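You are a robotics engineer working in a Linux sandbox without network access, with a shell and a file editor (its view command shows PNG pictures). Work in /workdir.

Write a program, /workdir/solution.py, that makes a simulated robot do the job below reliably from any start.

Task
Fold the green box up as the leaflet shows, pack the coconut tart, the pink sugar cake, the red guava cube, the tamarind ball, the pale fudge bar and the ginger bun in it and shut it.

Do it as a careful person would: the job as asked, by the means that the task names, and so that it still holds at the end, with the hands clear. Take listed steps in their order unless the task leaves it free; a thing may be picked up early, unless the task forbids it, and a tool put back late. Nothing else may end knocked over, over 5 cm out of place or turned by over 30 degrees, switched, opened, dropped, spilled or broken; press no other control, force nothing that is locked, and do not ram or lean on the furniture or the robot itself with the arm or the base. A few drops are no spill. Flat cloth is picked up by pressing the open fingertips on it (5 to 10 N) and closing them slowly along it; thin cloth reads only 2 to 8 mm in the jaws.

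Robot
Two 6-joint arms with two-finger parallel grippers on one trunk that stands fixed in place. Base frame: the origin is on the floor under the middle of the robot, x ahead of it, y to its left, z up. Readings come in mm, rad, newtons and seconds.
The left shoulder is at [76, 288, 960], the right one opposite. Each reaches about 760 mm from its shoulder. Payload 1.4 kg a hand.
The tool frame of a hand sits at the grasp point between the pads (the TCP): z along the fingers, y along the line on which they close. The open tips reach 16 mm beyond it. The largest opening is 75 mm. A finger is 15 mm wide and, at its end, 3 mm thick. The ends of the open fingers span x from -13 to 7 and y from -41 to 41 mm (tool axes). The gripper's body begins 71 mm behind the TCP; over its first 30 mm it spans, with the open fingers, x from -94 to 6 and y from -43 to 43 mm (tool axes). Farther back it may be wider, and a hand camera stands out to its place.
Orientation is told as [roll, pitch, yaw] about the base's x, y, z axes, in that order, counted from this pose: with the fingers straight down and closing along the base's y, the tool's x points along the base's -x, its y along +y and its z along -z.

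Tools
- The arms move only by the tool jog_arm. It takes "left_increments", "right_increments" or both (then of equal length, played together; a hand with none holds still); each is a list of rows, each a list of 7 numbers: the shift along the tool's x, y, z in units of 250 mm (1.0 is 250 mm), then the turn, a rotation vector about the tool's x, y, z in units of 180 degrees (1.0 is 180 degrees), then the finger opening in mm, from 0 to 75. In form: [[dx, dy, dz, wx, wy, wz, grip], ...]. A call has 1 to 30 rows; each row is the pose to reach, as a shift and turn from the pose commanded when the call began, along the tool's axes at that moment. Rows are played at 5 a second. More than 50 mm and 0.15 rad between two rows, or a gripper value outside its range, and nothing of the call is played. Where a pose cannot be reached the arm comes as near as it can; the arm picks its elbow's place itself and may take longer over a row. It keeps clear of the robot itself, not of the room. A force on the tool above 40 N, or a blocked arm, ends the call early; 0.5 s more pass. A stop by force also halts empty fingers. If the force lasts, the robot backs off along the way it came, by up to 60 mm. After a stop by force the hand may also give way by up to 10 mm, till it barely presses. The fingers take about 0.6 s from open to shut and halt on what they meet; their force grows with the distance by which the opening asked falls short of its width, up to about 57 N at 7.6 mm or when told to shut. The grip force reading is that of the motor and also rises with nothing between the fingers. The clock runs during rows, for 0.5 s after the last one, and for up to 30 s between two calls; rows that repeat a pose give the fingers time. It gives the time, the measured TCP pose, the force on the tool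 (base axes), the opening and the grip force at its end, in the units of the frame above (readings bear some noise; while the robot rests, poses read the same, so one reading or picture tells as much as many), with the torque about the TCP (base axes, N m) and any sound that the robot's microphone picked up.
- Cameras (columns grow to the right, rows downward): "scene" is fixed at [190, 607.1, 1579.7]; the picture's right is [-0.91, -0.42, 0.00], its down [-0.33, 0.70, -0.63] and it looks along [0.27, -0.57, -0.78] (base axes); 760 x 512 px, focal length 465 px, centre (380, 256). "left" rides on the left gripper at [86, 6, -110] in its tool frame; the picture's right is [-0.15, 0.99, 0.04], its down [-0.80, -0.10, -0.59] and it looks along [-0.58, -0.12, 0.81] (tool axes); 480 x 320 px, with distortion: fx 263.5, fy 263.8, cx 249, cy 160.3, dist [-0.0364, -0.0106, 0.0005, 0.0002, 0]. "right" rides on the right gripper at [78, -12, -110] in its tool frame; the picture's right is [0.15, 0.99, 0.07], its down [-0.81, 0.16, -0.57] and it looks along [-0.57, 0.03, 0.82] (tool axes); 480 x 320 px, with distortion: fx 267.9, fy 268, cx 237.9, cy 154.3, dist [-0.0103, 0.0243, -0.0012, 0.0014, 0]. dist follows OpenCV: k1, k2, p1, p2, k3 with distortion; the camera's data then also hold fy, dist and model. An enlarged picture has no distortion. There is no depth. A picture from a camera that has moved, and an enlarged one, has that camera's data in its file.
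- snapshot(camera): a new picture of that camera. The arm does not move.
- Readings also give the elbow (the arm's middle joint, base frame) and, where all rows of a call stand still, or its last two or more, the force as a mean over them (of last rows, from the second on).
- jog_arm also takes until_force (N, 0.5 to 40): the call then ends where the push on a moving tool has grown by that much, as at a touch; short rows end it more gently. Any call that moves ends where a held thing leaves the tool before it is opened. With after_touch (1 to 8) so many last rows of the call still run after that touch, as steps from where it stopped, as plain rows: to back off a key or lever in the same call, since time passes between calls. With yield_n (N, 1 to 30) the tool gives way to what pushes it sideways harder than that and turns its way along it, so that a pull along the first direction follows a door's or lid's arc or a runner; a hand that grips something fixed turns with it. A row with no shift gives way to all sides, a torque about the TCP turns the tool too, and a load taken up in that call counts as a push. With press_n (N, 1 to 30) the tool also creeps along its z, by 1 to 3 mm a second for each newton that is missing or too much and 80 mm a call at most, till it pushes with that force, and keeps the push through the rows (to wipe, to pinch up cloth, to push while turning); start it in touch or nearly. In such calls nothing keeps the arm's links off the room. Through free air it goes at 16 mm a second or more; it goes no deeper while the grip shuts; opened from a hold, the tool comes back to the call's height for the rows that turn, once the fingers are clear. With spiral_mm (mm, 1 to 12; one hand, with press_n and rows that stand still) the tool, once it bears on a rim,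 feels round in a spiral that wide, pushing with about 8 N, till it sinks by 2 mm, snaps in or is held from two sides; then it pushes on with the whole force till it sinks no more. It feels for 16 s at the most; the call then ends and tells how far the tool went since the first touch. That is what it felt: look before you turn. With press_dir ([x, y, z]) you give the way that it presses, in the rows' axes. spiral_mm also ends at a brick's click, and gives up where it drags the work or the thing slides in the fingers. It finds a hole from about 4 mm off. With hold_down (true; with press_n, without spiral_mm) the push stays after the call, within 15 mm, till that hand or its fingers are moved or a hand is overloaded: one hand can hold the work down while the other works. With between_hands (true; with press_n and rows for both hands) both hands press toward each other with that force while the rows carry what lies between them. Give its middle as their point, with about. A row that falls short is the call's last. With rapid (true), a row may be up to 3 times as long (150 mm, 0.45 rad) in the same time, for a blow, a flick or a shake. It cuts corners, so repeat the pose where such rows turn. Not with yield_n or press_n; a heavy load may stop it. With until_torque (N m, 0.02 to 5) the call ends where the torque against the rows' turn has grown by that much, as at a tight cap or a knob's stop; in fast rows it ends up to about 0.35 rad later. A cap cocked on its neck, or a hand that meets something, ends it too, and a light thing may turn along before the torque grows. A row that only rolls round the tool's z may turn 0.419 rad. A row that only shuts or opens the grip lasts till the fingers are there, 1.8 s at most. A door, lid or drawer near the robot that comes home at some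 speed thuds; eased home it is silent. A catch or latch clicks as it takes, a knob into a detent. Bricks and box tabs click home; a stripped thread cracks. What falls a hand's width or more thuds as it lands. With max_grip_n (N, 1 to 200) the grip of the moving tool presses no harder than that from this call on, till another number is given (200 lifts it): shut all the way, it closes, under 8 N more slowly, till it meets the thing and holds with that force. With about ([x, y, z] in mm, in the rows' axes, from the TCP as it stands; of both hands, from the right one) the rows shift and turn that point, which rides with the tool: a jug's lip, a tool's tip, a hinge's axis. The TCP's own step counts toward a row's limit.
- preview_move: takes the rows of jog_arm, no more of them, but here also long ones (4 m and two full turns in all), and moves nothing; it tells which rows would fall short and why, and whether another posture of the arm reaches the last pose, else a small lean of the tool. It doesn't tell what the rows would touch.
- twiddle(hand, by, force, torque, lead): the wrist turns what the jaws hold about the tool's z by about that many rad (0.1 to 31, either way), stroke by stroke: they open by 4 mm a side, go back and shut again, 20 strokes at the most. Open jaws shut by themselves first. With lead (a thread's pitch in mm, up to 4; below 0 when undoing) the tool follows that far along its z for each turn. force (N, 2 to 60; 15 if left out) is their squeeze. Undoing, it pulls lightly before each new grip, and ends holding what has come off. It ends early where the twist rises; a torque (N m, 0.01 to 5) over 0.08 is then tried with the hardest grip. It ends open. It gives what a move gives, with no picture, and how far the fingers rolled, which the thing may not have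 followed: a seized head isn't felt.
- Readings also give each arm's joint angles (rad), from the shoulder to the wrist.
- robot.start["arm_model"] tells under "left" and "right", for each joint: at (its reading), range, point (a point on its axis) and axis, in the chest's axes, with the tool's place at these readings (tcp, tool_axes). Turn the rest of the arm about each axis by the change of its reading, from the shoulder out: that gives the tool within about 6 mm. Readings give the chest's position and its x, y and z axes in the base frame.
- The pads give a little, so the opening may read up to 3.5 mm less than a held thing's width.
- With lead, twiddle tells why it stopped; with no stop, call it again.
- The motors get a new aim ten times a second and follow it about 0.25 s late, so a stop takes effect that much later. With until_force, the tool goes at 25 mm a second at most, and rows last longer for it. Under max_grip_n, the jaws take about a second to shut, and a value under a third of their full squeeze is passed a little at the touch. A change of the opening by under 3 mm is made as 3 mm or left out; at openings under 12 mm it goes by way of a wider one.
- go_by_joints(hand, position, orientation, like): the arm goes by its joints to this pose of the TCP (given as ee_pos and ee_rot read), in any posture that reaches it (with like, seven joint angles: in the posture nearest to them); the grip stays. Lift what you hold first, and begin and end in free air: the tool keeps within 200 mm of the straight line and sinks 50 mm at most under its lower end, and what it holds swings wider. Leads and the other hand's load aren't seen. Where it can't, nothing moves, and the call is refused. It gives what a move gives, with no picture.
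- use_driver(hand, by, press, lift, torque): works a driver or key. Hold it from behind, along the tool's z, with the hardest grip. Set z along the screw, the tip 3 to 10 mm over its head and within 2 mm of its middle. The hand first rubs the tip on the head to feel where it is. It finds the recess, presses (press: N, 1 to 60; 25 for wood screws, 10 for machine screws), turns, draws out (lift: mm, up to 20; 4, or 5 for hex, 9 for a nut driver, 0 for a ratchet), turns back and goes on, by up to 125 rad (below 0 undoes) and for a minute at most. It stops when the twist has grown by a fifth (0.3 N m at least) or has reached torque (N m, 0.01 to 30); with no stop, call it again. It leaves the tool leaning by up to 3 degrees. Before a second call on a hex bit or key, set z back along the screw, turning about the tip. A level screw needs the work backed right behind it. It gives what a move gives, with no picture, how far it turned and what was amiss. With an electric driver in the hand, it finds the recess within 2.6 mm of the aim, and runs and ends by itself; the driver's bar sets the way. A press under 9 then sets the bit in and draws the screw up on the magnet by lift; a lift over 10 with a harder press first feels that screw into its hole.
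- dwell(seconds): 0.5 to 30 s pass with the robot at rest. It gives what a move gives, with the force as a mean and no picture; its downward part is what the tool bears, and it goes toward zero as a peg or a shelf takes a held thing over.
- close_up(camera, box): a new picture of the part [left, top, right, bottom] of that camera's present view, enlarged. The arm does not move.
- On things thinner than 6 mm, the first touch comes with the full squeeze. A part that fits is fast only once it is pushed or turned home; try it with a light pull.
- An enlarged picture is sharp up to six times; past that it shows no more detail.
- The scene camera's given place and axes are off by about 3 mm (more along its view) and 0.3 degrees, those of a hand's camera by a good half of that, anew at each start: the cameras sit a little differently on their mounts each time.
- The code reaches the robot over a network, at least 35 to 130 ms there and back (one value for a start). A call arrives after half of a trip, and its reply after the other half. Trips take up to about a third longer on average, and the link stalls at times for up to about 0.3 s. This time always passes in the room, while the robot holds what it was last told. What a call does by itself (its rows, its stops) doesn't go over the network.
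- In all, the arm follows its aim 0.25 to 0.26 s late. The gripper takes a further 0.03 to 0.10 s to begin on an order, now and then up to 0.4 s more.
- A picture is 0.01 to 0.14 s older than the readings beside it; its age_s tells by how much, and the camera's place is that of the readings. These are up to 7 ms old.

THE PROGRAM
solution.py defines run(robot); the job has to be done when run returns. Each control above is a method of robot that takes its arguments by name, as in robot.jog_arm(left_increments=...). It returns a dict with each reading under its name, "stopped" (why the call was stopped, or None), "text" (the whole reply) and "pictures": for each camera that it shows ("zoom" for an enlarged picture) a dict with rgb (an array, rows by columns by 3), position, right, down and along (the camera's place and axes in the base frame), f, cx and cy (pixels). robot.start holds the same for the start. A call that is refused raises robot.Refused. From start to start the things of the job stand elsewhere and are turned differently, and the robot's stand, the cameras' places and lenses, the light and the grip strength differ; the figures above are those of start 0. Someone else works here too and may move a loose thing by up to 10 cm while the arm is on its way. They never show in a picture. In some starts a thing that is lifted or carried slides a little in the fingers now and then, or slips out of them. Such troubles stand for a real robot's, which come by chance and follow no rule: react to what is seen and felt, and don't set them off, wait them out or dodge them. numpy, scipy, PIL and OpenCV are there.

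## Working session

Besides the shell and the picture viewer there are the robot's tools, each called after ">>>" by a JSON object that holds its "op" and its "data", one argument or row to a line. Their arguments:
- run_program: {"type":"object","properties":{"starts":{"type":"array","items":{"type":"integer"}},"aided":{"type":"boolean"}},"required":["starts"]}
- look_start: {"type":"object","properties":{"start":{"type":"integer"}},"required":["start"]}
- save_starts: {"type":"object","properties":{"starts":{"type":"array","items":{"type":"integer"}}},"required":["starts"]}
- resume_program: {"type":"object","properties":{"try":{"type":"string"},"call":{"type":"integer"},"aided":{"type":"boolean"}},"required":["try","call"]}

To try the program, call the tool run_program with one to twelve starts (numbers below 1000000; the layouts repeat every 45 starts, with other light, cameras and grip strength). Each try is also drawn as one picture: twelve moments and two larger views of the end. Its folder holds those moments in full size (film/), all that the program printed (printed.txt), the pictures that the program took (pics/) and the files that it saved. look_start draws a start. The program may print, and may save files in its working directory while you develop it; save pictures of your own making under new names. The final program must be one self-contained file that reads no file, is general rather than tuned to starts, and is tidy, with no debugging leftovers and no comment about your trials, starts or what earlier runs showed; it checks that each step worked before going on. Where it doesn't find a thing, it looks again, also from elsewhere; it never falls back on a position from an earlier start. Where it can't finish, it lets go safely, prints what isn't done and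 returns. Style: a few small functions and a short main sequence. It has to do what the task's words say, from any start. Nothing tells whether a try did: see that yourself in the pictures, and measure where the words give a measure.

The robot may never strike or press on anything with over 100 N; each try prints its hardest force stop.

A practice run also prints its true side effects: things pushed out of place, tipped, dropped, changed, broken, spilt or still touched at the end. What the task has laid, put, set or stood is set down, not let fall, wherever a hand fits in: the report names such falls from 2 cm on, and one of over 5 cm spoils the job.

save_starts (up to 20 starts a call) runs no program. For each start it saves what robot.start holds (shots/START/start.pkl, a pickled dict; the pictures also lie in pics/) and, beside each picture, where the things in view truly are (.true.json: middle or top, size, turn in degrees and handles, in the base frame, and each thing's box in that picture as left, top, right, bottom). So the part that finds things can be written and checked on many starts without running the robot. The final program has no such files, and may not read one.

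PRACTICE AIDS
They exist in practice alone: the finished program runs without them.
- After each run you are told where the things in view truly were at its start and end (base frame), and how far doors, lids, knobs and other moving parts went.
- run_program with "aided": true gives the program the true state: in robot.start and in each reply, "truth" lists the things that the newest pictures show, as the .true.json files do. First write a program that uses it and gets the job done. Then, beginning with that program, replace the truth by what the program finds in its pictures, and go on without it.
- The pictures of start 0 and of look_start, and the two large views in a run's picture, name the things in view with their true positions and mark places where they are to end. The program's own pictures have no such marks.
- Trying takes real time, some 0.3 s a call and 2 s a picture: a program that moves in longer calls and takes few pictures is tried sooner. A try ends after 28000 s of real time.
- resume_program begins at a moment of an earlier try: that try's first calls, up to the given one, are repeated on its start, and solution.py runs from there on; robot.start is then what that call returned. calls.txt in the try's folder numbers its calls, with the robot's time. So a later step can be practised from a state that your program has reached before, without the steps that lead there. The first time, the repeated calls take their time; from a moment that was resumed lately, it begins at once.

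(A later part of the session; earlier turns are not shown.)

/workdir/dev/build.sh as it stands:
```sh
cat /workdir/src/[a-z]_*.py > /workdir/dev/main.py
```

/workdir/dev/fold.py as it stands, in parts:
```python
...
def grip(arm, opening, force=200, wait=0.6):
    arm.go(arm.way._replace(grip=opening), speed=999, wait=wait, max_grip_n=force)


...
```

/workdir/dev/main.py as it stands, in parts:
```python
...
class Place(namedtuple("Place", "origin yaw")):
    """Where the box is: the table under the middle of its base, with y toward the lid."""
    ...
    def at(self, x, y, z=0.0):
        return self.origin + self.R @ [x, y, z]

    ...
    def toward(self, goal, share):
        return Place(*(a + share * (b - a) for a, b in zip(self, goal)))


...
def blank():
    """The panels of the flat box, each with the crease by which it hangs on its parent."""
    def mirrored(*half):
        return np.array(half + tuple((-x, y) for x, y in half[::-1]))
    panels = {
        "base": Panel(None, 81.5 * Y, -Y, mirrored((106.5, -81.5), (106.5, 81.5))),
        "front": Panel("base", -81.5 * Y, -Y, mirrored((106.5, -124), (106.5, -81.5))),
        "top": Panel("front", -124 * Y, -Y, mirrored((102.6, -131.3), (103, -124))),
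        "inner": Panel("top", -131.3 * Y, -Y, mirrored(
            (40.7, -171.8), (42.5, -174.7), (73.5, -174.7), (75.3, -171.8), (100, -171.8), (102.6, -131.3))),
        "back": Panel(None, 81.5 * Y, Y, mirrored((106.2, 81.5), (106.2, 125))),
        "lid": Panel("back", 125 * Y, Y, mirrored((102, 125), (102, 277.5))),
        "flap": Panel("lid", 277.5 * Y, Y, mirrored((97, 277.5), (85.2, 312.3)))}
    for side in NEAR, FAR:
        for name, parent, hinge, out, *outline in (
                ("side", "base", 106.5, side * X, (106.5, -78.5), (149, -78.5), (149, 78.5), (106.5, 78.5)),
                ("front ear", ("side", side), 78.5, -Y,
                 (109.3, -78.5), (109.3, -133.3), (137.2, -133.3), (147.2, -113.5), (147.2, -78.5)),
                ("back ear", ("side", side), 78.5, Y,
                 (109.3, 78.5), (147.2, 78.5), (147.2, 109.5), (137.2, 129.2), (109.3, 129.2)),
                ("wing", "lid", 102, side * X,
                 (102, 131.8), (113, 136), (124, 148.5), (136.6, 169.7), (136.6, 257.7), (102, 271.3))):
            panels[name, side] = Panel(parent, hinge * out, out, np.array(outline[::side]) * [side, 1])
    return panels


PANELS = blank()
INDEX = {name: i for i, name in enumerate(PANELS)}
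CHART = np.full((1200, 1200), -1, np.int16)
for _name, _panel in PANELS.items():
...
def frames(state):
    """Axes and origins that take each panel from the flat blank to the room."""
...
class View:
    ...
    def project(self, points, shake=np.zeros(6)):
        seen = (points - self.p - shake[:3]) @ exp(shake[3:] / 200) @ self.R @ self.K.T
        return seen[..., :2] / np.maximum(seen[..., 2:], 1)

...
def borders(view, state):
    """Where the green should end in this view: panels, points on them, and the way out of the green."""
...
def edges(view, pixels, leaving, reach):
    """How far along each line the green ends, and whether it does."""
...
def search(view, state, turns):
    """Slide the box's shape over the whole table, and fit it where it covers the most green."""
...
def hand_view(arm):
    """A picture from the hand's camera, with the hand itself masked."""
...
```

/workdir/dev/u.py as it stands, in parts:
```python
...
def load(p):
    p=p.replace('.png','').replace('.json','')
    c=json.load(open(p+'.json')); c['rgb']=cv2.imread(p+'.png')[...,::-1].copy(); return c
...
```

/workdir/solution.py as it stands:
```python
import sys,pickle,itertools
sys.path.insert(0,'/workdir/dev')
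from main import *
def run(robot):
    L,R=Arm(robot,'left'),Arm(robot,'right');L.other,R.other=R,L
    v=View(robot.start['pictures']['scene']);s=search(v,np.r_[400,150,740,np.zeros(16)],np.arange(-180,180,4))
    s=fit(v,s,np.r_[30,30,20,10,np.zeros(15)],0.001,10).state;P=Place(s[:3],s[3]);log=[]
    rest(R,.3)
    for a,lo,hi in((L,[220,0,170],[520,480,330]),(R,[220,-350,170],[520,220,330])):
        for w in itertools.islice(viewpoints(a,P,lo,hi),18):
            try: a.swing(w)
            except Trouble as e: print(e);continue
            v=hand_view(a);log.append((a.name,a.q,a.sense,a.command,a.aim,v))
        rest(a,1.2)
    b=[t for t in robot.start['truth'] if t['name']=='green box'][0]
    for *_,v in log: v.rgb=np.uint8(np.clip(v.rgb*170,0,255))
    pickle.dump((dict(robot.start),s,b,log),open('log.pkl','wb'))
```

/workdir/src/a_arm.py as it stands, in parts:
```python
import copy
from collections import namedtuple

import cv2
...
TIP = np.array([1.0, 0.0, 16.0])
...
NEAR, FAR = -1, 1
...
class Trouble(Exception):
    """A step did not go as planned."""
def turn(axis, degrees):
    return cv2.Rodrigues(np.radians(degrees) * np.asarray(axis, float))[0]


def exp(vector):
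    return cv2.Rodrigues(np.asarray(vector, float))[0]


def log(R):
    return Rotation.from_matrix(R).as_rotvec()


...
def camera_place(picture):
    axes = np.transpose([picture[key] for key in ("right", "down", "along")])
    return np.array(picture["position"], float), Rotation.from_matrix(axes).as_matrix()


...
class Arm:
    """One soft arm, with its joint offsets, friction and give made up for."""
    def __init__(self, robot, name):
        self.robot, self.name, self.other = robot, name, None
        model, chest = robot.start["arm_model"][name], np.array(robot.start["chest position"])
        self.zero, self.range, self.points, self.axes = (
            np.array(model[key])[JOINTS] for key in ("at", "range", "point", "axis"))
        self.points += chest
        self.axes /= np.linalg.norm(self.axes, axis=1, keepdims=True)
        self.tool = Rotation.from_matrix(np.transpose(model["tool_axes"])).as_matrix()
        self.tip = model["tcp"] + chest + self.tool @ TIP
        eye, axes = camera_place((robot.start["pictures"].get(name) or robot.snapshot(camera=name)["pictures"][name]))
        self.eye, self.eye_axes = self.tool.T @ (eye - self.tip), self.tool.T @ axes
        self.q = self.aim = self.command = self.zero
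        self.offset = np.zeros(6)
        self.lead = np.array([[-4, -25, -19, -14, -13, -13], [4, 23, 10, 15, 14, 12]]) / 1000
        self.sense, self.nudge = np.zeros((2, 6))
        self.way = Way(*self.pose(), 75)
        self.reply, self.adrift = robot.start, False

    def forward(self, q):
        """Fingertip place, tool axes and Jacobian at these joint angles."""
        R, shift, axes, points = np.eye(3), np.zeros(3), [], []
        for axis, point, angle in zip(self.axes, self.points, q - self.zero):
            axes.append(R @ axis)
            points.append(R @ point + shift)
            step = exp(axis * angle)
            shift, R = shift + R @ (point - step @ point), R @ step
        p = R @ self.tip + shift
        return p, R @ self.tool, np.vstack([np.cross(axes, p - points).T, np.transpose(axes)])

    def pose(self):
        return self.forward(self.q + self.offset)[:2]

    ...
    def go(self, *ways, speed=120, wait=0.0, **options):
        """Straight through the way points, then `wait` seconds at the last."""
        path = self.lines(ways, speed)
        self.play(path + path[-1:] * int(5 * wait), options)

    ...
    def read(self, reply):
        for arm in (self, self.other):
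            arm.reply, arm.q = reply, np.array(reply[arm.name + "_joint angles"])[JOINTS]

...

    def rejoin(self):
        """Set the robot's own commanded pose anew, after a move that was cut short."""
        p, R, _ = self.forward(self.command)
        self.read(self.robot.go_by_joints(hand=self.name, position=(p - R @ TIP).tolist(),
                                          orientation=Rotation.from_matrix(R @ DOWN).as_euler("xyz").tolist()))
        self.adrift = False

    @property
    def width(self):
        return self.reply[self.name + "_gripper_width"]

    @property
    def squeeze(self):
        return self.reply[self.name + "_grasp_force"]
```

```bash
cd /workdir/runs; for r in 059 060 061 063 064; do echo "#### $r"; tail -n +4 ${r}_start0/solution.py; tail -c 900 ${r}_start0/printed.txt|cut -c1-150; done; for r in 038 039 040 041; do echo "#### $r"; tail -n +4 ${r}_start0/solution.py; done;  tail -c 1500 083_start0/printed.txt
```

```text
#### 059
def run(robot):
    x=Ex(robot);L,R=x.L,x.R;P=x.look()
    L.go(L.way._replace(force=0*Z),L.way._replace(force=0*Z,p=L.way.p+P.R@[0,40,130]))
    W=lambda u,z,g,f,t=31:Way(P.at(-10,-81.5-u,z),lean(P.yaw+88,t,-1),g,-f*Z)
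    x.st('0',*FW,h='right')
    for a in((-10,14,30,13),(-9,14,20,9),(-7,14,12,6),(-5,14,0,5)):
        R.go(W(*a),wait=.6,max_grip_n=200);x.st(a,*FW,h='right');print([l for l in R.reply['text'].split('\n') if 'sound' in l.lower() or 'click' in l.lower()])
    print(R.reply.keys())
    R.go(R.way,wait=5);x.st('held',*FW,h='right')
    R.go(W(-7,16,45,0),speed=20);R.go(W(25,80,45,0));print(angs(x),x.look())
    R.go(W(250,120,45,0));park(x)
.0 12
[]
(-5, 14, 0, 5) [ -4.  -69.7  12.4] e [ 6.   6.8 -1.6] [ 2.3 -1.2  0.4] F [ 9. 10.  2.] 22.0 50.3 [88.5, 95.0, 63.7, 89.5, 89.5, None, None] [ 1. -5. 1
[]
dict_keys(['stopped', 'text', 't', 'left_ee_pos', 'left_ee_rot', 'left_force', 'left_mean force', 'left_ft_torque', 'left_gripper_width', 'left_grasp_
held [ -3.9 -71.   13. ] e [ 6.1  5.5 -1. ] [ 1.8 -1.2  0.3] F [7. 6. 3.] 19.6 47.1 [88.3, 87.8, 74.6, 89.5, 89.5, None, None] [ 1. -6. 23.] -1.0 15
[53.1, 56.7, 40.6, 86.1, 88.2, 81.2, 85.1] Place(origin=array([377. , 270. , 736.3]), yaw=-3.0)
#### 060
def run(robot):
    x=Ex(robot);L,R=x.L,x.R;P=x.look()
    L.go(L.way._replace(force=0*Z),L.way._replace(force=0*Z,p=L.way.p+P.R@[0,40,130]))
    W=lambda u,z,g,f,t=31:Way(P.at(-10,-81.5-u,z),lean(P.yaw+88,t,-1),g,-f*Z)
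    def st(t): x.st(t,*FW[:3],h='right');[print(k,v) for k,v in R.reply.items() if 'sound' in k or 'heard' in k or 'micro' in k]
    R.go(W(-10,16,30,10),W(-9,18,20,5),W(-5,22,0,0),wait=.6,max_grip_n=200);st('a')
    for k in range(3): R.go(R.way,wait=3);st('w')
    for k in range(5):
        if R.width<13: break
        grip(R,R.width+3.5,wait=.2);grip(R,0,wait=2);st('p')
    print(R.reply['text'][-300:])
 [-0.9  0.4 -0. ] F [10. 11. -3.] 22.9 54.0 [88.5, 95.4, 63.2] [ -5. -19.  15.] -1.0 7
w [-13.  -80.8  15.6] e [-3.  -4.3 -6.4] [-1.   0.5 -0. ] F [ 2.  2. -4.] 21.8 47.2 [88.5, 92.6, 67.1] [ -5. -19.  19.] -1.0 10
w [-12.6 -79.7  16.7] e [-2.6 -3.2 -5.3] [-0.7  0.4 -0. ] F [ 3.  3. -3.] 16.9 44.5 [88.4, 79.8, 87.2] [ -4. -17.  27.] -1.0 16
p [-12.9 -78.2  18.4] e [-2.9 -1.7 -3.6] [-0.4  0.4  0. ] F [ 0.  0. -0.] 13.9 56.8 [88.7, 75.4, 94.6] [ -3. -12.  29.] -2.0 19
p [-11.6 -79.4  19.4] e [-1.6 -2.9 -2.6] [-1.   0.4 -0.1] F [-9. -9.  1.] 12.8 57.0 [88.9, 73.5, 98.0] [ -2. -12.  31.] -2.0 21
ght_joint angles: [0.84, 1.29, 0.0, 0.719, 0.771, 1.244, 0.902]
right_elbow: [243.0, -96.1, 1032.9]
right joints allow a turn about the tool's z of: [1.047, -2.967]
chest position: [-0.0, 0.1, 960.1]
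chest axes: [[1.0, 0.0, 0.0], [0.0, 1.0, 0.0], [0.0, 0.0, 1.0]]
stops so far: 4, the hardest at 40 N
#### 061
def run(robot):
    x=Ex(robot);L,R=x.L,x.R;P=x.look()
    def st(t): x.st(t,*FW[:3],h='right');[print(l) for l in R.reply['text'].split('\n') if not l.startswith(('left','right','chest','stops','t:'))]
    for k in range(2): R.go(R.way,wait=3);st('w')
    for k in range(5):
        grip(R,R.width+3.5,wait=.2);grip(R,0,wait=2);st('p')
w [ -4.7 -68.1  20.6] e [-0.3 -3.2 -1.4] [-0.9  0.3 -0.2] F [ 2.  3. -2.] 12.1 55.1 [89.1, 72.2, 100.6] [ 0.  0. 33.] -2.0 22
w [ -5.3 -65.9  21.1] e [-0.9 -1.1 -0.9] [-0.6  0.1 -0. ] F [ 6.  6. -2.] 11.4 51.2 [89.2, 71.2, 102.8] [ 1.  0. 35.] -2.0 24
p [ -4.4 -63.9  26.4] e [-0.   1.   4.4] [-0.1 -0.1  0.1] F [ 5.  5. -2.] 10.1 48.8 [89.5, 70.6, 105.4] [ 1.  3. 44.] -2.0 27
p [ -3.2 -63.8  26.1] e [1.2 1.1 4.1] [ 0.3  0.1 -0.2] F [5. 4. 1.] 9.2 56.1 [89.7, 70.2, 107.4] [ 1.  7. 41.] -2.0 29
p [ -4.  -64.3  20.9] e [ 0.4  0.6 -1.1] [ 0.1 -0.2  0. ] F [-5. -4.  1.] 8.6 56.7 [89.9, 71.2, 109.0] [ 1.  3. 44.] -2.0 31
p [ -6.2 -67.   22.4] e [-1.8 -2.1  0.4] [-0.6  0.4  0.1] F [-10. -11.   0.] 8.6 56.9 [89.9, 71.4, 108.8] [-1. -1. 43.] -2.0 30
p [ -6.1 -66.3  21.4] e [-1.7 -1.4 -0.6] [-0.4  0.4 -0. ] F [1. 0. 2.] 11.7 57.1 [89.1, 72.2, 100.6] [-0.  2. 33.] -2.0 23
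#### 063
def run(robot):
    x=Ex(robot);L,R=x.L,x.R;P=x.look()
    def st(t): x.st(t,*FW[:3],h='right');[print(l) for l in R.reply['text'].split('\n') if not l.startswith(('left','right','chest','stops','t:'))]
    d=(R.way.R[:,2]-Z)/1.93
    for g,f in((20,10),(20,20),(20,27),(12,27),(8,20)):
        R.go(R.way._replace(force=f*d),wait=2,max_grip_n=g);st((g,f))
    robot.close_up(camera='scene',box=[330,290,480,390])
    robot.snapshot(camera='left')
(20, 10) [ -5.4 -68.8  17.8] e [-0.1 -0.9 -4.2] [-0.4 -0.3 -0.1] F [-5. -9. 13.] 8.8 23.2 [89.9, 72.0, 108.2] [ 0.  0. 44.] -2.0 31
(20, 20) [ -5.  -68.9  12.9] e [ 0.3 -1.  -9.1] [-0.3 -0.3  0.1] F [-2. -9. 26.] 9.0 21.7 [89.5, 81.6, 99.0] [ 0.  0. 45.] -2.0 32
heard: click, click
(20, 27) [ -5.9 -65.4  -8.2] e [ -0.7   2.5 -30.2] [ 0.1 -0.5 -0.2] F [ 3. -2. 27.] 9.0 19.5 [89.5, 82.3, 98.2] [ 0.  0. 46.] -2.0 33
(12, 27) [ -5.9 -65.4  -8.2] e [ -0.7   2.5 -30.2] [ 0.1 -0.5 -0.2] F [ 2. -4. 27.] 9.0 12.4 [89.5, 82.3, 98.2] [ 0.  0. 46.] -2.0 33
(8, 20) [ -4.4 -59.8   2.5] e [  0.9   8.1 -19.5] [ 1.2 -1.1 -0.2] F [-3. -6. 13.] 9.0 12.5 [89.5, 82.3, 98.2] [ 0.  0. 46.] -2.0 33
#### 064
def run(robot):
    x=Ex(robot);L,R=x.L,x.R
    if robot.start['t']>0:
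        w=R.way._replace(force=0*Z);R.go(w);R.go(w._replace(grip=12),speed=999);R.go(w._replace(grip=45),speed=12,max_grip_n=200);x.st('open',*FW[:3],h='right')
        w=R.way;R.go(w._replace(p=w.p-70*w.R[:,2]),w._replace(p=w.p+[-40,-300,120]))
    print(angs(x));P=x.look();print(P)
    def hold(P,a,z=18,g=0,up=0):
        w=pitched(P,Way(P.at(0,-77.8,z),P.R@turn(Y,-22)@upright(-X),g),a);return w._replace(p=w.p+up*Z)
    L.swing(hold(P,0,110,45));L.settle(hold(P,0,58,45),3);L.go(hold(P,0,18,45));grip(L,0);x.st('grip',*FW[:3])
    Q=Place(np.array([385,165,P.origin[2]]),0)
    L.go(hold(P,0,up=3),hold(Q,0,up=3),speed=80)
    a=most(L,lambda a:hold(Q,a+3),range(90,50,-2))
    L.go(*(hold(Q,b) for b in np.linspace(0,a,9)),wait=10);x.st(a,'back wall','lid')
    L.go(*(hold(Q,b) for b in np.linspace(a,.58*a,4)));x.st('back','back wall','lid')
    grip(L,45);L.go(hold(Q,.58*a,70,45));x.st('off','back wall','lid')
    park(x)
open [ -5.2 -68.8  19.4] e [ 0.1 -0.9 -2.6] [-0.2  0.3 -0. ] F [ 7.  8. -2.] 44.7 0.1 [89.4, 81.1, 97.8] [-1. -5.  2.] -2.0 0
[None, 81.1, 97.8, None, None, 89.5, 90.0]
Place(origin=array([383. , 272. , 736.3]), yaw=-2.0)
grip [ -2.2 -78.6  16.2] e [-2.2 -0.8 -1.8] [-0.1  0.2 -0. ] F [ 1. -2.  1.] 8.8 57.2 [89.5, 81.2, 99.3] [0. 0. 2.] -2.0 0
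84 [  5.5 -23.1 162. ] e [2.6 1.  1.7] [ 0.3 -0.  -0. ] F [-2. -3.  3.] 8.8 57.4 [78.7, None] [ 11. -29.  86.] 0.0 82
back [   2.  -120.2  136.6] e [-4.1 -3.3  5. ] [-1.5 -0.4 -1.5] F [ 5.  1. -1.] 8.8 57.0 [47.0, None] [  4. -81.  68.] -1.0 50
off [  8.8 -76.7 165.8] e [ 4.1  1.2 -0.1] [ 0.5 -0.9  0.7] F [ 1. -2. -4.] 44.7 0.1 [35.5, 0.2] [   7. -106.    2.] 0.0 0
#### 038
def tips(c,a,u,z,press,k=1):
    d=np.array([u+a,z-3]);w=np.linalg.norm(d);t=np.degrees(np.arctan2(d[1],d[0]))
    return c.way((u-a)/2,(z+3)/2,t,w,press,-k*w/2)
def run(robot):
    x=Ex(robot);L=x.L
    sd,n=-1,'left side'
    C=lambda P:Crease(P,(sd*106.5,20),sd*X,Y)
    P=x.look();c=C(P)
    O=lambda u,z,t,w:c.way(*(np.array([u,z])-polar(t)*w/2),t,w)
    L.go(O(62,40,-25,50));L.settle(O(50,12,-25,50));x.st('pre')
    L.go(O(44,4,-25,50),O(25,5,-25,25),c.pinch(65,8,0),speed=30,wait=.6);x.st('catch',n)
    L.go(c.pinch(90,8,z=6),speed=60);x.st('up',n)
    Q=Place(np.array([390,290,P.origin[2]]),0);c=C(Q)
    L.go(c.pinch(90,8,z=6),speed=80,wait=2);x.st('carried',n)
    L.go(c.pinch(62,8),speed=60);grip(L,30);L.go(c.pinch(62,70,30));x.st('off',n)
    c=C(x.look());print(x.O,x.yaw)
    L.go(tips(c,36,38,3,0)._replace(p=c.hinge+70*Z));L.settle(c.straddle(38,5,75,z=16))
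    L.go(c.straddle(38,5,75,press=3),c.straddle(38,5,75,press=12),speed=30);x.st('landed',n)
    for al in(90,110,130,150,170):
        u,z=24*polar(al)+[0,3]
        L.go(tips(c,52,u+(8 if al==90 else 2),z,18,1 if al<130 else 0),speed=30);x.st(al,n)
    L.go(L.way,wait=4);x.st('held',n,cam='scene')
    L.go(tips(c,52,0,27,8),c.straddle(52,10,75,press=5),c.straddle(52,10,75),c.straddle(45,0,75,z=70),speed=40);x.st('off',n)
    robot.dwell(seconds=10);x.st('later',n)
    L.go(L.way)
#### 039
def tips(c,a,u,z,press,k=1):
    d=np.array([u+a,z-3]);w=np.linalg.norm(d);t=np.degrees(np.arctan2(d[1],d[0]))
    return c.way((u-a)/2,(z+3)/2,t,w,press,-k*w/2)
def run(robot):
    x=Ex(robot);L=x.L
    sd,n=-1,'left side'
    C=lambda P:Crease(P,(sd*106.5,20),sd*X,Y)
    P=x.look();c=C(P)
    L.go(c.pinch(88,26),c.pinch(70,26),speed=60);x.st('back',n);grip(L,40);L.go(c.pinch(80,70,40));x.st('off',n)
    c=C(x.look());print(x.O,x.yaw)
    L.go(tips(c,36,38,3,0)._replace(p=c.hinge+70*Z));L.settle(c.straddle(38,5,75,z=16))
    L.go(c.straddle(38,5,75,press=3),c.straddle(38,5,75,press=12),speed=30);x.st('landed',n)
    for al in(90,110,130,150,170):
        u,z=24*polar(al)+[0,3]
        L.go(tips(c,52,u+(8 if al==90 else 2),z,18,1 if al<130 else 0),speed=30);x.st(al,n)
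    L.go(L.way,wait=4);x.st('held',n,cam='scene')
    L.go(tips(c,52,0,27,8),c.straddle(52,10,75,press=5),c.straddle(52,10,75),c.straddle(45,0,75,z=70),speed=40);x.st('off',n)
    robot.dwell(seconds=10);x.st('later',n)
    L.go(L.way)
#### 040
def run(robot):
    x=Ex(robot);z=x.O[2]
    over(x,'left side',41,to=Place(np.array([370,280,z]),0))
    print(x.look())
    r=raise_(x,'right side',33)
    over(x,'right side',r)
#### 041
def run(robot):
    x=Ex(robot);z=x.O[2];L=x.L
    L.read(robot.start);L.lose_track()
    L.go(L.way._replace(grip=75),L.way._replace(grip=75,p=L.way.p+80*Z));x.st('up')
    L.rejoin();x.st('rejoined');print(robot.start['t'],L.reply['t'])
    L.settle(L.way._replace(p=L.way.p-10*Z));x.st('settled')
    r=raise_(x,'right side',33)
    over(x,'right side',r)
STATE OFF 1.9
rest 0.3
shut w63.4 S16 0.1 | top w61.4 S15 25.5 | est 8 rest 9.1
shut w57.9 S16 9.0 | top w55.4 S15 32.2 | est 15 rest 13.5
shut w60.1 S15 13.5 | top w56.8 S17 38.5 | est 20 rest 17.6
shut w57.2 S16 17.6 | top w31.0 S11 37.9 | est 18 rest 20.0
shut w60.5 S15 20.0 | top w30.8 S10 41.2 | est 20 rest 22.5
r 24.35419647765109
right lid wing 92 88.5
off 51.3
rest 0.5
shut w66.2 S15 0.5 | top w63.6 S15 28.5 | est 9 rest 10.9
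shut w66.4 S16 10.9 | top w31.9 S7 32.4 | est 11 rest 16.6
shut w65.8 S16 16.7 | top w31.0 S16 38.4 | est 17 rest 20.3
shut w68.9 S16 20.4 | top w31.5 S8 43.0 | est 20 rest 23.9
r 27.107985802396296
left lid wing 92 86.6
off 50.1
rest 0.5
shut w68.6 S15 0.4 | top w66.7 S17 24.8 | est 10 rest 8.4
shut w66.2 S15 9.0 | top w63.6 S16 32.9 | est 17 rest 13.7
shut w66.7 S15 13.7 | top w45.8 S12 38.5 | est 21 rest 18.0
shut w69.3 S16 18.1 | top w42.7 S10 43.1 | est 24 rest 21.5
shut w67.3 S16 21.5 | top w36.5 S10 46.8 | est 22 rest 24.6
r 21.284998923509583
lid flap 140 138.4
off 82.3
iron [-29.6 235.5   1. ] e [-4.6 -3.9 -5.6] [-1.8  0.8  0.2] F [ 2.  2. 24.] 20.2 0.1 [None, 0.3, 167.0, 50.0, None] [-0. 23. 59.] -1.0 44
[36.1, 0.1, 98.3, 50.0, 51.1] Place(origin=array([365. , 171. , 736.3]), yaw=0.0)
```

```bash
cd /workdir && python3 - <<'E'
import json
SW=('ginger bun','red guava cube','tamarind ball','pale fudge bar','pink sugar cake','coconut tart')
for n in range(20):
    T=json.load(open(f'shots/{n}/pics/000_scene.true.json'))['things']
    o=[(t['name'][:9],*[round(v) for v in t['centre'][:2]],round(t.get('yaw',0))) for t in T if t['name'] not in SW and 'now' not in t and 'centre' in t]
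    sw=[t['centre'] for t in T if t['name'] in SW]
    print(n,*o,'sw ymax',max(round(c[1]) for c in sw) if sw else None)
print([(t['name'],t.get('size')) for t in T if 'now' not in t])
E
cat dev/top.py
```

```text
0 ('green box', 428, 93, 19) sw ymax -146
1 ('green box', 449, 225, 10) sw ymax -22
2 ('green box', 454, 43, 21) ('baking tr', 446, -262, -112) sw ymax -175
3 ('green box', 376, 155, 4) ('baking tr', 535, -133, 42) sw ymax -44
4 ('green box', 378, 124, 30) ('baking tr', 344, -158, -92) sw ymax -104
5 ('green box', 482, 181, 26) ('baking tr', 390, -123, -137) sw ymax -26
6 ('green box', 412, 267, 8) sw ymax -90
7 ('green box', 317, 155, -27) sw ymax -180
8 ('green box', 430, 141, -12) sw ymax -105
9 ('green box', 392, 101, 13) sw ymax -147
10 ('green box', 437, 47, 35) ('baking tr', 421, -286, -102) sw ymax -234
11 ('green box', 483, -34, -19) sw ymax -305
12 ('green box', 471, 58, 26) sw ymax -219
13 ('green box', 425, 213, 41) ('baking tr', 574, -160, -153) sw ymax -94
14 ('green box', 464, 297, -10) sw ymax -5
15 ('green box', 369, 193, 10) ('baking tr', 460, -151, -18) sw ymax -73
16 ('green box', 403, 201, -165) sw ymax -245
17 ('green box', 489, 269, -6) sw ymax -76
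18 ('green box', 533, 209, 40) ('baking tr', 431, -168, 159) sw ymax -99
19 ('green box', 465, 191, 0) ('baking tr', 495, -197, -85) sw ymax -159
[('green box', [213.0, 163.0, 3.0]), ('coconut tart', [43.0, 43.0, 21.0]), ('green box inside', [186.0, 126.0]), ('pink sugar cake', [42.0, 36.0, 24.0]), ('red guava cube', [32.0, 30.0, 24.0]), ('tamarind ball', [35.0, 35.0, 29.0]), ('pale fudge bar', [46.0, 26.0, 21.0]), ('ginger bun', [49.0, 49.0, 22.0]), ('baking tray', [163.0, 258.0, 8.0])]
from u import *
ims=[]
for i in range(20):
    c=load(f'/workdir/shots/{i}/pics/000_scene.png')
    T={t['name']:t for t in json.load(open(f'/workdir/shots/{i}/pics/000_scene.true.json'))['things']}
    z=T['green box']['foot_top_z'][0]
    s=3.5
    Y,X=np.meshgrid(np.arange(700,-650,-s),np.arange(900,0,-s))
    im=mosaic([c],np.stack([X,Y,X*0+z],-1)).copy()
    f=lambda x,y:(int((700-y)/s),int((900-x)/s))
    for y in(300,-300): cv2.circle(im,f(60,y),int(500/s),(255,255,0),1)
    for x in range(100,900,100):
        for y in range(-600,700,100): cv2.circle(im,f(x,y),2 if (x,y)==(400,0) else 0,(255,0,0),2 if y==0 else 1)
    cv2.putText(im,str(i),(5,20),0,.7,(255,0,0),2)
    ims.append(im)
save('/tmp/m.png',np.vstack([np.hstack(ims[k*5:k*5+5]) for k in range(4)]))
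```

```bash
cd /workdir/dev && python3 top.py
```

```text
(no output)
```

View /tmp/m.png

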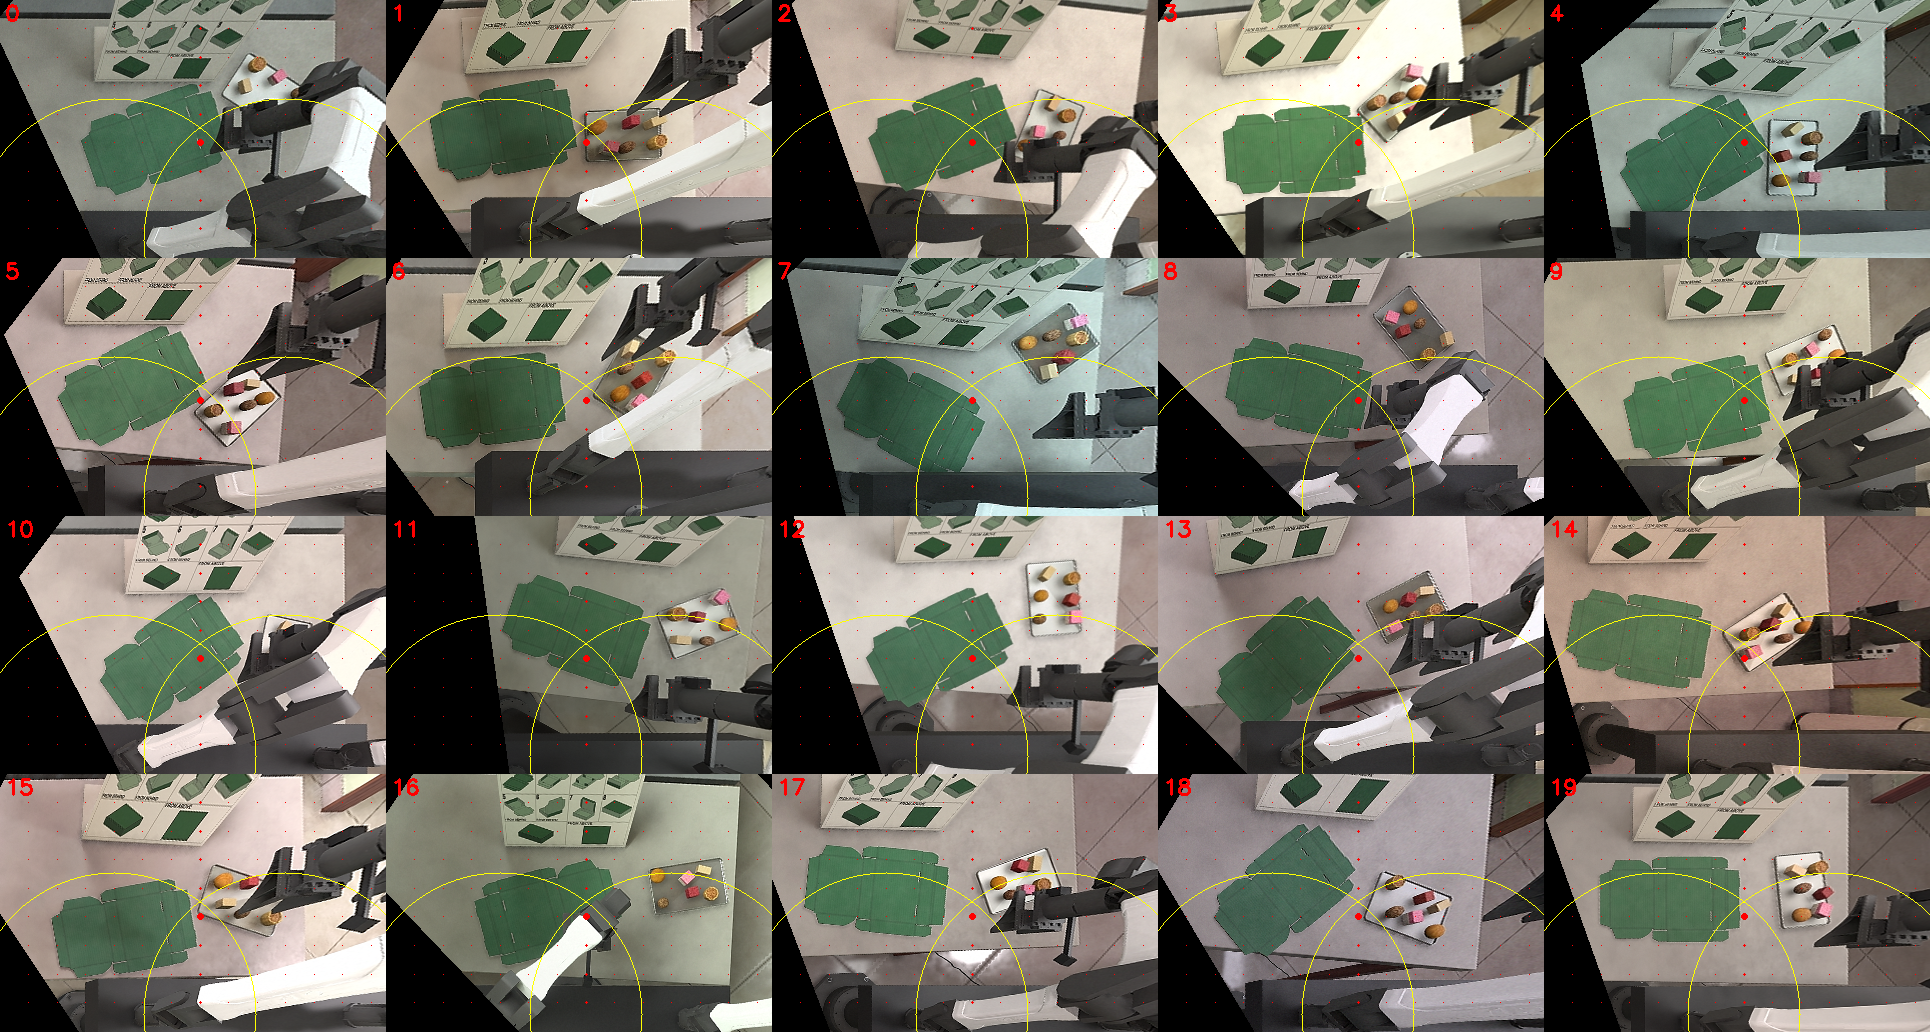

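```bash
cd /workdir/src && python3 - <<'E'
import re
s=open('a_arm.py').read()
s=s.replace("import copy\n","import copy\nimport itertools\n")
s=s.replace("self.offset = np.zeros(6)\n","self.offset, self.shift = np.zeros(6), np.zeros(3)\n")
s=s.replace("R, shift, axes, points = np.eye(3), np.zeros(3), [], []","R, shift, axes, points = np.eye(3), self.shift, [], []")
s=s.replace("position=(p - R @ TIP).tolist(),","position=(p - R @ TIP - self.shift).tolist(),")
s=s.replace('''camera_place((robot.start["pictures"].get(name) or robot.snapshot(camera=name)["pictures"][name]))''','''camera_place(robot.start["pictures"][name])''')
s=s.replace('''    @property
    def width(self):''','''    def grip(self, opening, force=200, wait=0.6):
        self.go(self.way._replace(grip=opening), speed=999, wait=wait, max_grip_n=force)

    def shift_by(self, vector, speed=120):
        self.go(self.way._replace(p=self.way.p + vector, force=0 * Z), speed=speed)

    @property
    def width(self):''').replace("self.shift_by","self.step").replace("def shift_by","def step")
open('a_arm.py','w').write(s)
s=open('b_see.py').read()
s=s.replace('''    for side in NEAR, FAR:
        for name, parent''','''    for side, which in (NEAR, "near "), (FAR, "far "):
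        for name, parent''').replace('("side", side), 78.5','which + "side", 78.5').replace("panels[name, side]","panels[which + name]")
s=s.replace('''        return Place(*(a + share * (b - a) for a, b in zip(self, goal)))''','''        """Part of the way to another place, turning about the middle of the flat blank."""
        yaw = self.yaw + share * (goal.yaw - self.yaw)
        return Place((1 - share) * self.at(*MIDDLE) + share * goal.at(*MIDDLE) - turn(Z, yaw) @ MIDDLE, yaw)''')
s=s.replace("PANELS = blank()\n","PANELS = blank()\nMIDDLE = 70 * Y\n")
open('b_see.py','w').write(s)
s=open('c_cal.py').read()
s+='''

def calibrate(arm, state, ways):
    """Find the joints' offsets, and how the arm's base and camera sit, from views of the flat box."""
    spread = np.r_[0.01, 0.015, 0.015, 0.06, 0.02, 0.06, 15, 8, 5, [2.5] * 3, [0.003] * 3]
    eye, eye_axes, errors, sights = arm.eye, arm.eye_axes, 0 * spread, []

    def misses(errors):
        arm.offset, arm.shift, slid, twist = np.split(errors * spread, [6, 9, 12])
        arm.eye, arm.eye_axes = eye + slid, exp(twist) @ eye_axes
        found = [errors]
        for q, seen_p, seen_R, weight in sights:
            p, R, _ = arm.forward(q + arm.offset)
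            miss = np.r_[seen_p - p - R @ arm.eye, 200 * log(seen_R @ (R @ arm.eye_axes).T)]
            found.append(2 * np.arcsinh(weight @ miss / 2))
        return np.concatenate(found)

    for way in itertools.islice(ways, 30):
        arm.swing(way)
        view = hand_view(arm)
        if len(sights) < 3:
            seems = search(view, state, np.arange(-12, 13, 3))
            back = turn(Z, state[3] - seems[3])
            view.p, view.R = state[:3] + back @ (view.p - seems[:3]), back @ view.R
        seen = fit(view, state, 0 * state, unrest=30, reach=30)
        if seen.support > 0.6:
            weight = np.linalg.cholesky(np.linalg.inv(np.linalg.inv(seen.weight) / 2 + 0.6 * np.eye(6))).T
            sights.append((arm.q, view.p + seen.shake[:3], exp(seen.shake[3:] / 200) @ view.R, weight))
            errors = least_squares(misses, errors, max_nfev=4).x
            misses(errors)
        if len(sights) == 16:
            return
    raise Trouble(f"the {arm.name} camera does not see the box well enough")
'''
open('c_cal.py','w').write(s)
E
cd ../dev && sh build.sh && cat > t6.py <<'E'
import main,pickle,time
from main import *
np.set_printoptions(linewidth=220,suppress=True,precision=1)
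_fit=main.fit;_search=main.search
for mode in('search','plain'):
 main.search=_search if mode=='search' else lambda v,s,t:s
 for n in(0,2,11,14):
    st,s,b,lg=pickle.load(open(f'/workdir/runs/100_start{n}/log.pkl','rb'))
    class Rb: start=st
    for h in('left','right'):
        a=Arm(Rb,h);sup=[];cur=[];F=[]
        def swing(l): a.q=l[1];cur[:]=[l[5]]
        a.swing=swing
        def hv(a): v=cur[0];p,R=a.pose();v.p,v.R=p+R@a.eye,R@a.eye_axes;return v
        def fit(v,*x,**k):
            if mode=='plain' and len(sup)<3: k['reach']=70
            f=_fit(v,*x,**k);sup.append(int(f.support*100))
            if f.support>.6: F.append((a.q,v.p+f.shake[:3],exp(f.shake[3:]/200)@v.R))
            return f
        main.hand_view,main.fit=hv,fit;t=time.time()
        try: calibrate(a,s,[l for l in lg if l[0]==h])
        except Trouble: print('few',end=' ')
        e=[p-R@a.eye_axes.T@a.eye-a.forward(q+a.offset)[0] for q,p,R in F]
        print(n,h,sup[:4],sorted(sup)[:3],(a.offset*1000).round(),a.shift,'rms',np.sqrt(np.mean(np.square(e),0)),round(time.time()-t,1))
E
python3 t6.py
```

```text
0 left [85, 80, 80, 85] [0, 20, 75] [-3. -3.  6. -5. -4. 18.] [ 3.   3.8 -3.7] rms [1.9 2.4 2.8] 2.6
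0 right [66, 84, 74, 80] [66, 68, 73] [ -8.  17.  -3. -70.  -6.  28.] [-16.5   2.1   0.7] rms [3.5 1.8 1.7] 2.6
2 left [88, 81, 83, 46] [46, 73, 79] [-3. -3.  9. 46. 21. 49.] [10.9 -1.7 -3.1] rms [1.4 1.5 1.7] 2.8
2 right [66, 74, 76, 85] [66, 66, 68] [ -6.  11.  -8. 127.  22. -97.] [22.2  8.7 -6.1] rms [8.  6.8 7.3] 2.5
11 left [38, 85, 71, 89] [38, 67, 69] [  1. -17.  32.  20.  13. -30.] [12.2  4.6 -3.6] rms [1.4 1.4 1.6] 2.7
11 right [88, 78, 76, 79] [66, 75, 75] [ -5.  -4.  14.  16. -13.  36.] [ 7.3  4.6 -2.2] rms [1.4 1.3 1.3] 2.6
few 14 left [87, 0, 81, 79] [0, 0, 0] [-2. -2. -5. 23. -4. 44.] [ 3.1  9.3 -3.5] rms [1.  0.9 0.9] 1.9
14 right [64, 77, 85, 84] [64, 65, 76] [  2.   9.  -5.  37.  18. -61.] [ 4.7  7.3 -1.9] rms [2.1 4.8 1.4] 2.5
0 left [86, 80, 79, 85] [0, 21, 75] [-3. -4.  6. -5. -4. 18.] [ 3.   3.8 -3.8] rms [1.9 2.2 2.7] 2.5
0 right [68, 83, 74, 80] [68, 68, 73] [ -8.  17.  -4. -70.  -6.  28.] [-16.5   2.1   0.8] rms [3.2 1.9 1.7] 2.4
2 left [88, 81, 82, 45] [45, 73, 79] [-3. -3.  9. 46. 21. 49.] [10.9 -1.7 -3.2] rms [1.4 1.5 1.7] 2.5
2 right [81, 74, 76, 85] [65, 66, 72] [ -7.  11.  -9. 128.  22. -98.] [21.9  9.4 -6.4] rms [7.9 5.6 6.7] 2.5
11 left [54, 85, 71, 89] [54, 67, 69] [  1. -16.  32.  20.  13. -30.] [12.2  4.5 -3.5] rms [1.4 1.4 1.5] 2.6
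11 right [88, 78, 76, 79] [66, 75, 75] [ -5.  -4.  14.  16. -14.  36.] [ 7.3  4.5 -2.2] rms [1.5 1.3 1.3] 2.5
few 14 left [87, 0, 80, 79] [0, 0, 0] [-2. -2. -5. 23. -4. 44.] [ 3.   9.2 -3.5] rms [1.1 0.9 0.9] 1.9
14 right [78, 77, 85, 84] [65, 75, 77] [  3.   6.  -2.  37.  19. -60.] [ 5.7  7.8 -2.1] rms [1.6 1.1 1.3] 2.5
```

```bash
cd /workdir/src && python3 - <<'E'
s=open('c_cal.py').read()
i=s.index("        if len(sights) < 3:");j=s.index("        seen = fit(")
s=s[:i]+s[j:]
s=s.replace("unrest=30, reach=30)","unrest=30, reach=70 if len(sights) < 3 else 25)")
open('c_cal.py','w').write(s)
E
cd ../dev && sh build.sh && cat > draw.py <<'E'
from main import *
def draw(view,f,text='',ref=None):
    v=copy.copy(view);v.p,v.R=view.p+f.shake[:3],exp(f.shake[3:]/200)@view.R
    im=v.rgb.copy() if v.rgb.dtype==np.uint8 else np.uint8(np.clip(v.rgb*170,0,255))
    im[v.clear==0]//=2
    if ref is not None:
        for R,o,p in zip(*frames(ref),PANELS.values()):
            P=p.outline@R[:,:2].T+o
            if ((P-v.p)@v.R[:,2]).min()>20: cv2.polylines(im,[np.int32(v.project(P))],True,(80,80,255),1)
    o,l,px,lv=borders(v,f.state);m,fd=edges(v,px,lv,3)
    for p,ok in zip(px,fd&(abs(m)<1.6)): cv2.circle(im,tuple(np.int32(p+.5)),1,(255,255,0) if ok else(255,0,0),-1)
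    im=cv2.resize(im,(480,320));cv2.putText(im,text+' %.2f'%f.support,(5,310),0,.5,(255,255,255),1)
    return im
def sheet(ims,cols=4):
    ims=list(ims);ims+=[0*ims[0]]*(-len(ims)%cols)
    cv2.imwrite('/tmp/m.png',np.vstack([np.hstack(ims[i:i+cols]) for i in range(0,len(ims),cols)])[...,::-1])
E
python3 - <<'E'
s=open('t6.py').read().replace("in('search','plain')","in('plain',)").replace("from main import *","from draw import *\nims=[]").replace("F.append((a.q,","G.append((v,f));F.append((a.q,").replace("F=[]","F=[];G=[]").replace("            return f\n","            else: ims.append(draw(v,f,f'{n}{h}'))\n            return f\n").replace("        print(n,h,sup","        ims+=[draw(*g,f'{n}{h} {d}') for g,d in zip(G,e) if np.linalg.norm(d)>7]\n        (n,h,sup")
exec(s);print(len(ims));sheet(ims[:12])
E
```

```text
few 15
```

View /tmp/m.png

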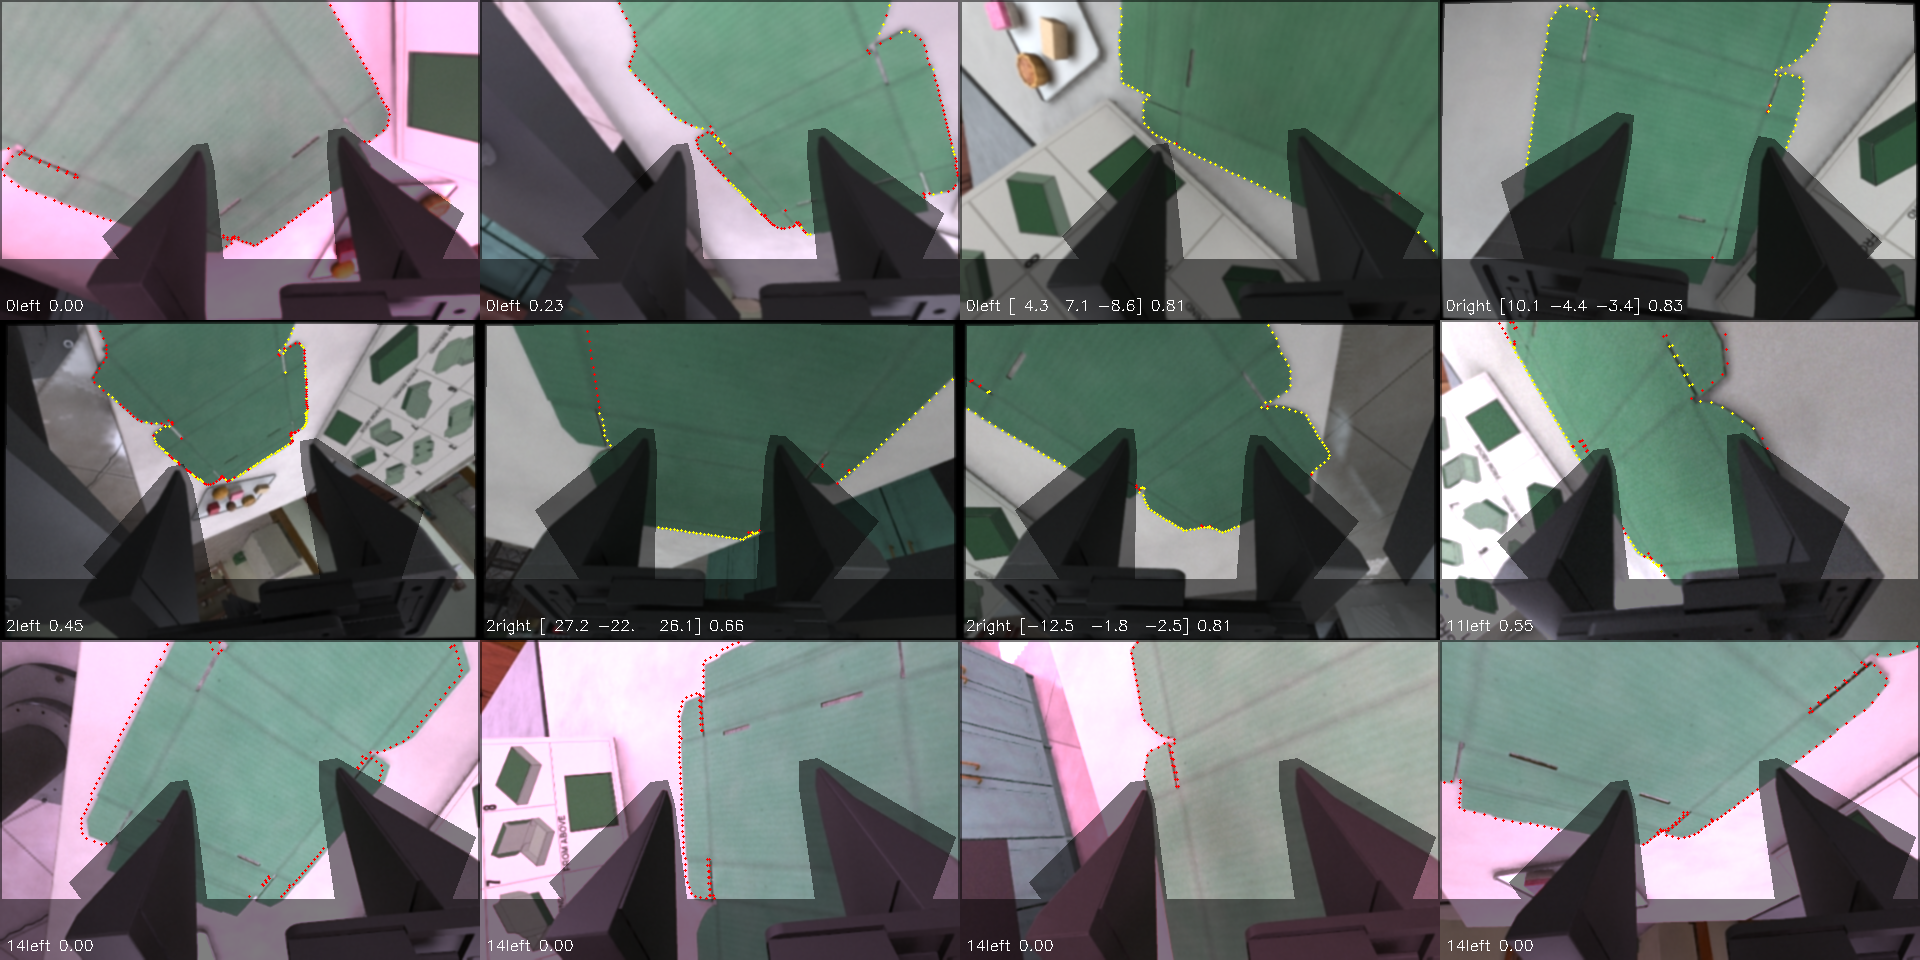

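```bash
cd /workdir && python3 - <<'E'
import glob,cv2,numpy as np
np.set_printoptions(precision=2,suppress=True,linewidth=200)
def st(fs):
    o=[]
    for f in fs:
        rgb=cv2.GaussianBlur(cv2.imread(f)[...,::-1].astype(np.float32)+3,(0,0),.8)
        w=np.median(rgb[rgb[...,0]>.85*np.percentile(rgb[...,0],97)],0);n=rgb/w
        m=(n[...,1]>1.22*n[...,0])&(n[...,1]>n[...,2])&(n[...,1]>.2)
        if m.mean()>.03:o.append([w[0]/w[1],w[2]/w[1],*np.median(n[m][:,1:2]/n[m][:,[0,2]],0)])
    return np.array(o)
for n in(0,2,11,14):
    for h in('left','right'):
        o=st(glob.glob(f'runs/100_start{n}/pics/*{h}.png'));print(n,h,o.min(0),o.max(0))
for h in('left','right','scene'):
    o=st(glob.glob(f'shots/*/pics/000_{h}.png'));print(h,len(o),o.min(0),o.max(0))
E
```

```text
0 left [1.08 0.97 1.5  1.25] [1.1  0.99 1.53 1.29]
0 right [1.04 0.95 1.54 1.21] [1.07 1.03 1.59 1.31]
2 left [0.99 0.97 1.5  1.21] [1.01 0.98 1.54 1.22]
2 right [1.02 0.89 1.49 1.2 ] [1.04 0.9  1.52 1.22]
11 left [1.01 0.86 1.47 1.21] [1.06 0.91 1.56 1.28]
11 right [1.04 0.85 1.56 1.28] [1.07 0.88 1.61 1.32]
14 left [1.14 0.89 1.54 1.24] [1.19 0.91 1.6  1.27]
14 right [0.99 0.89 1.36 1.19] [1.35 1.07 1.51 1.27]
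left 20 [0.95 0.86 1.46 1.21] [1.2  1.   1.59 1.55]
right 11 [0.96 0.83 1.46 1.21] [1.09 0.98 1.61 1.38]
scene 20 [0.86 0.88 1.4  1.2 ] [1.17 1.02 1.63 1.42]
```

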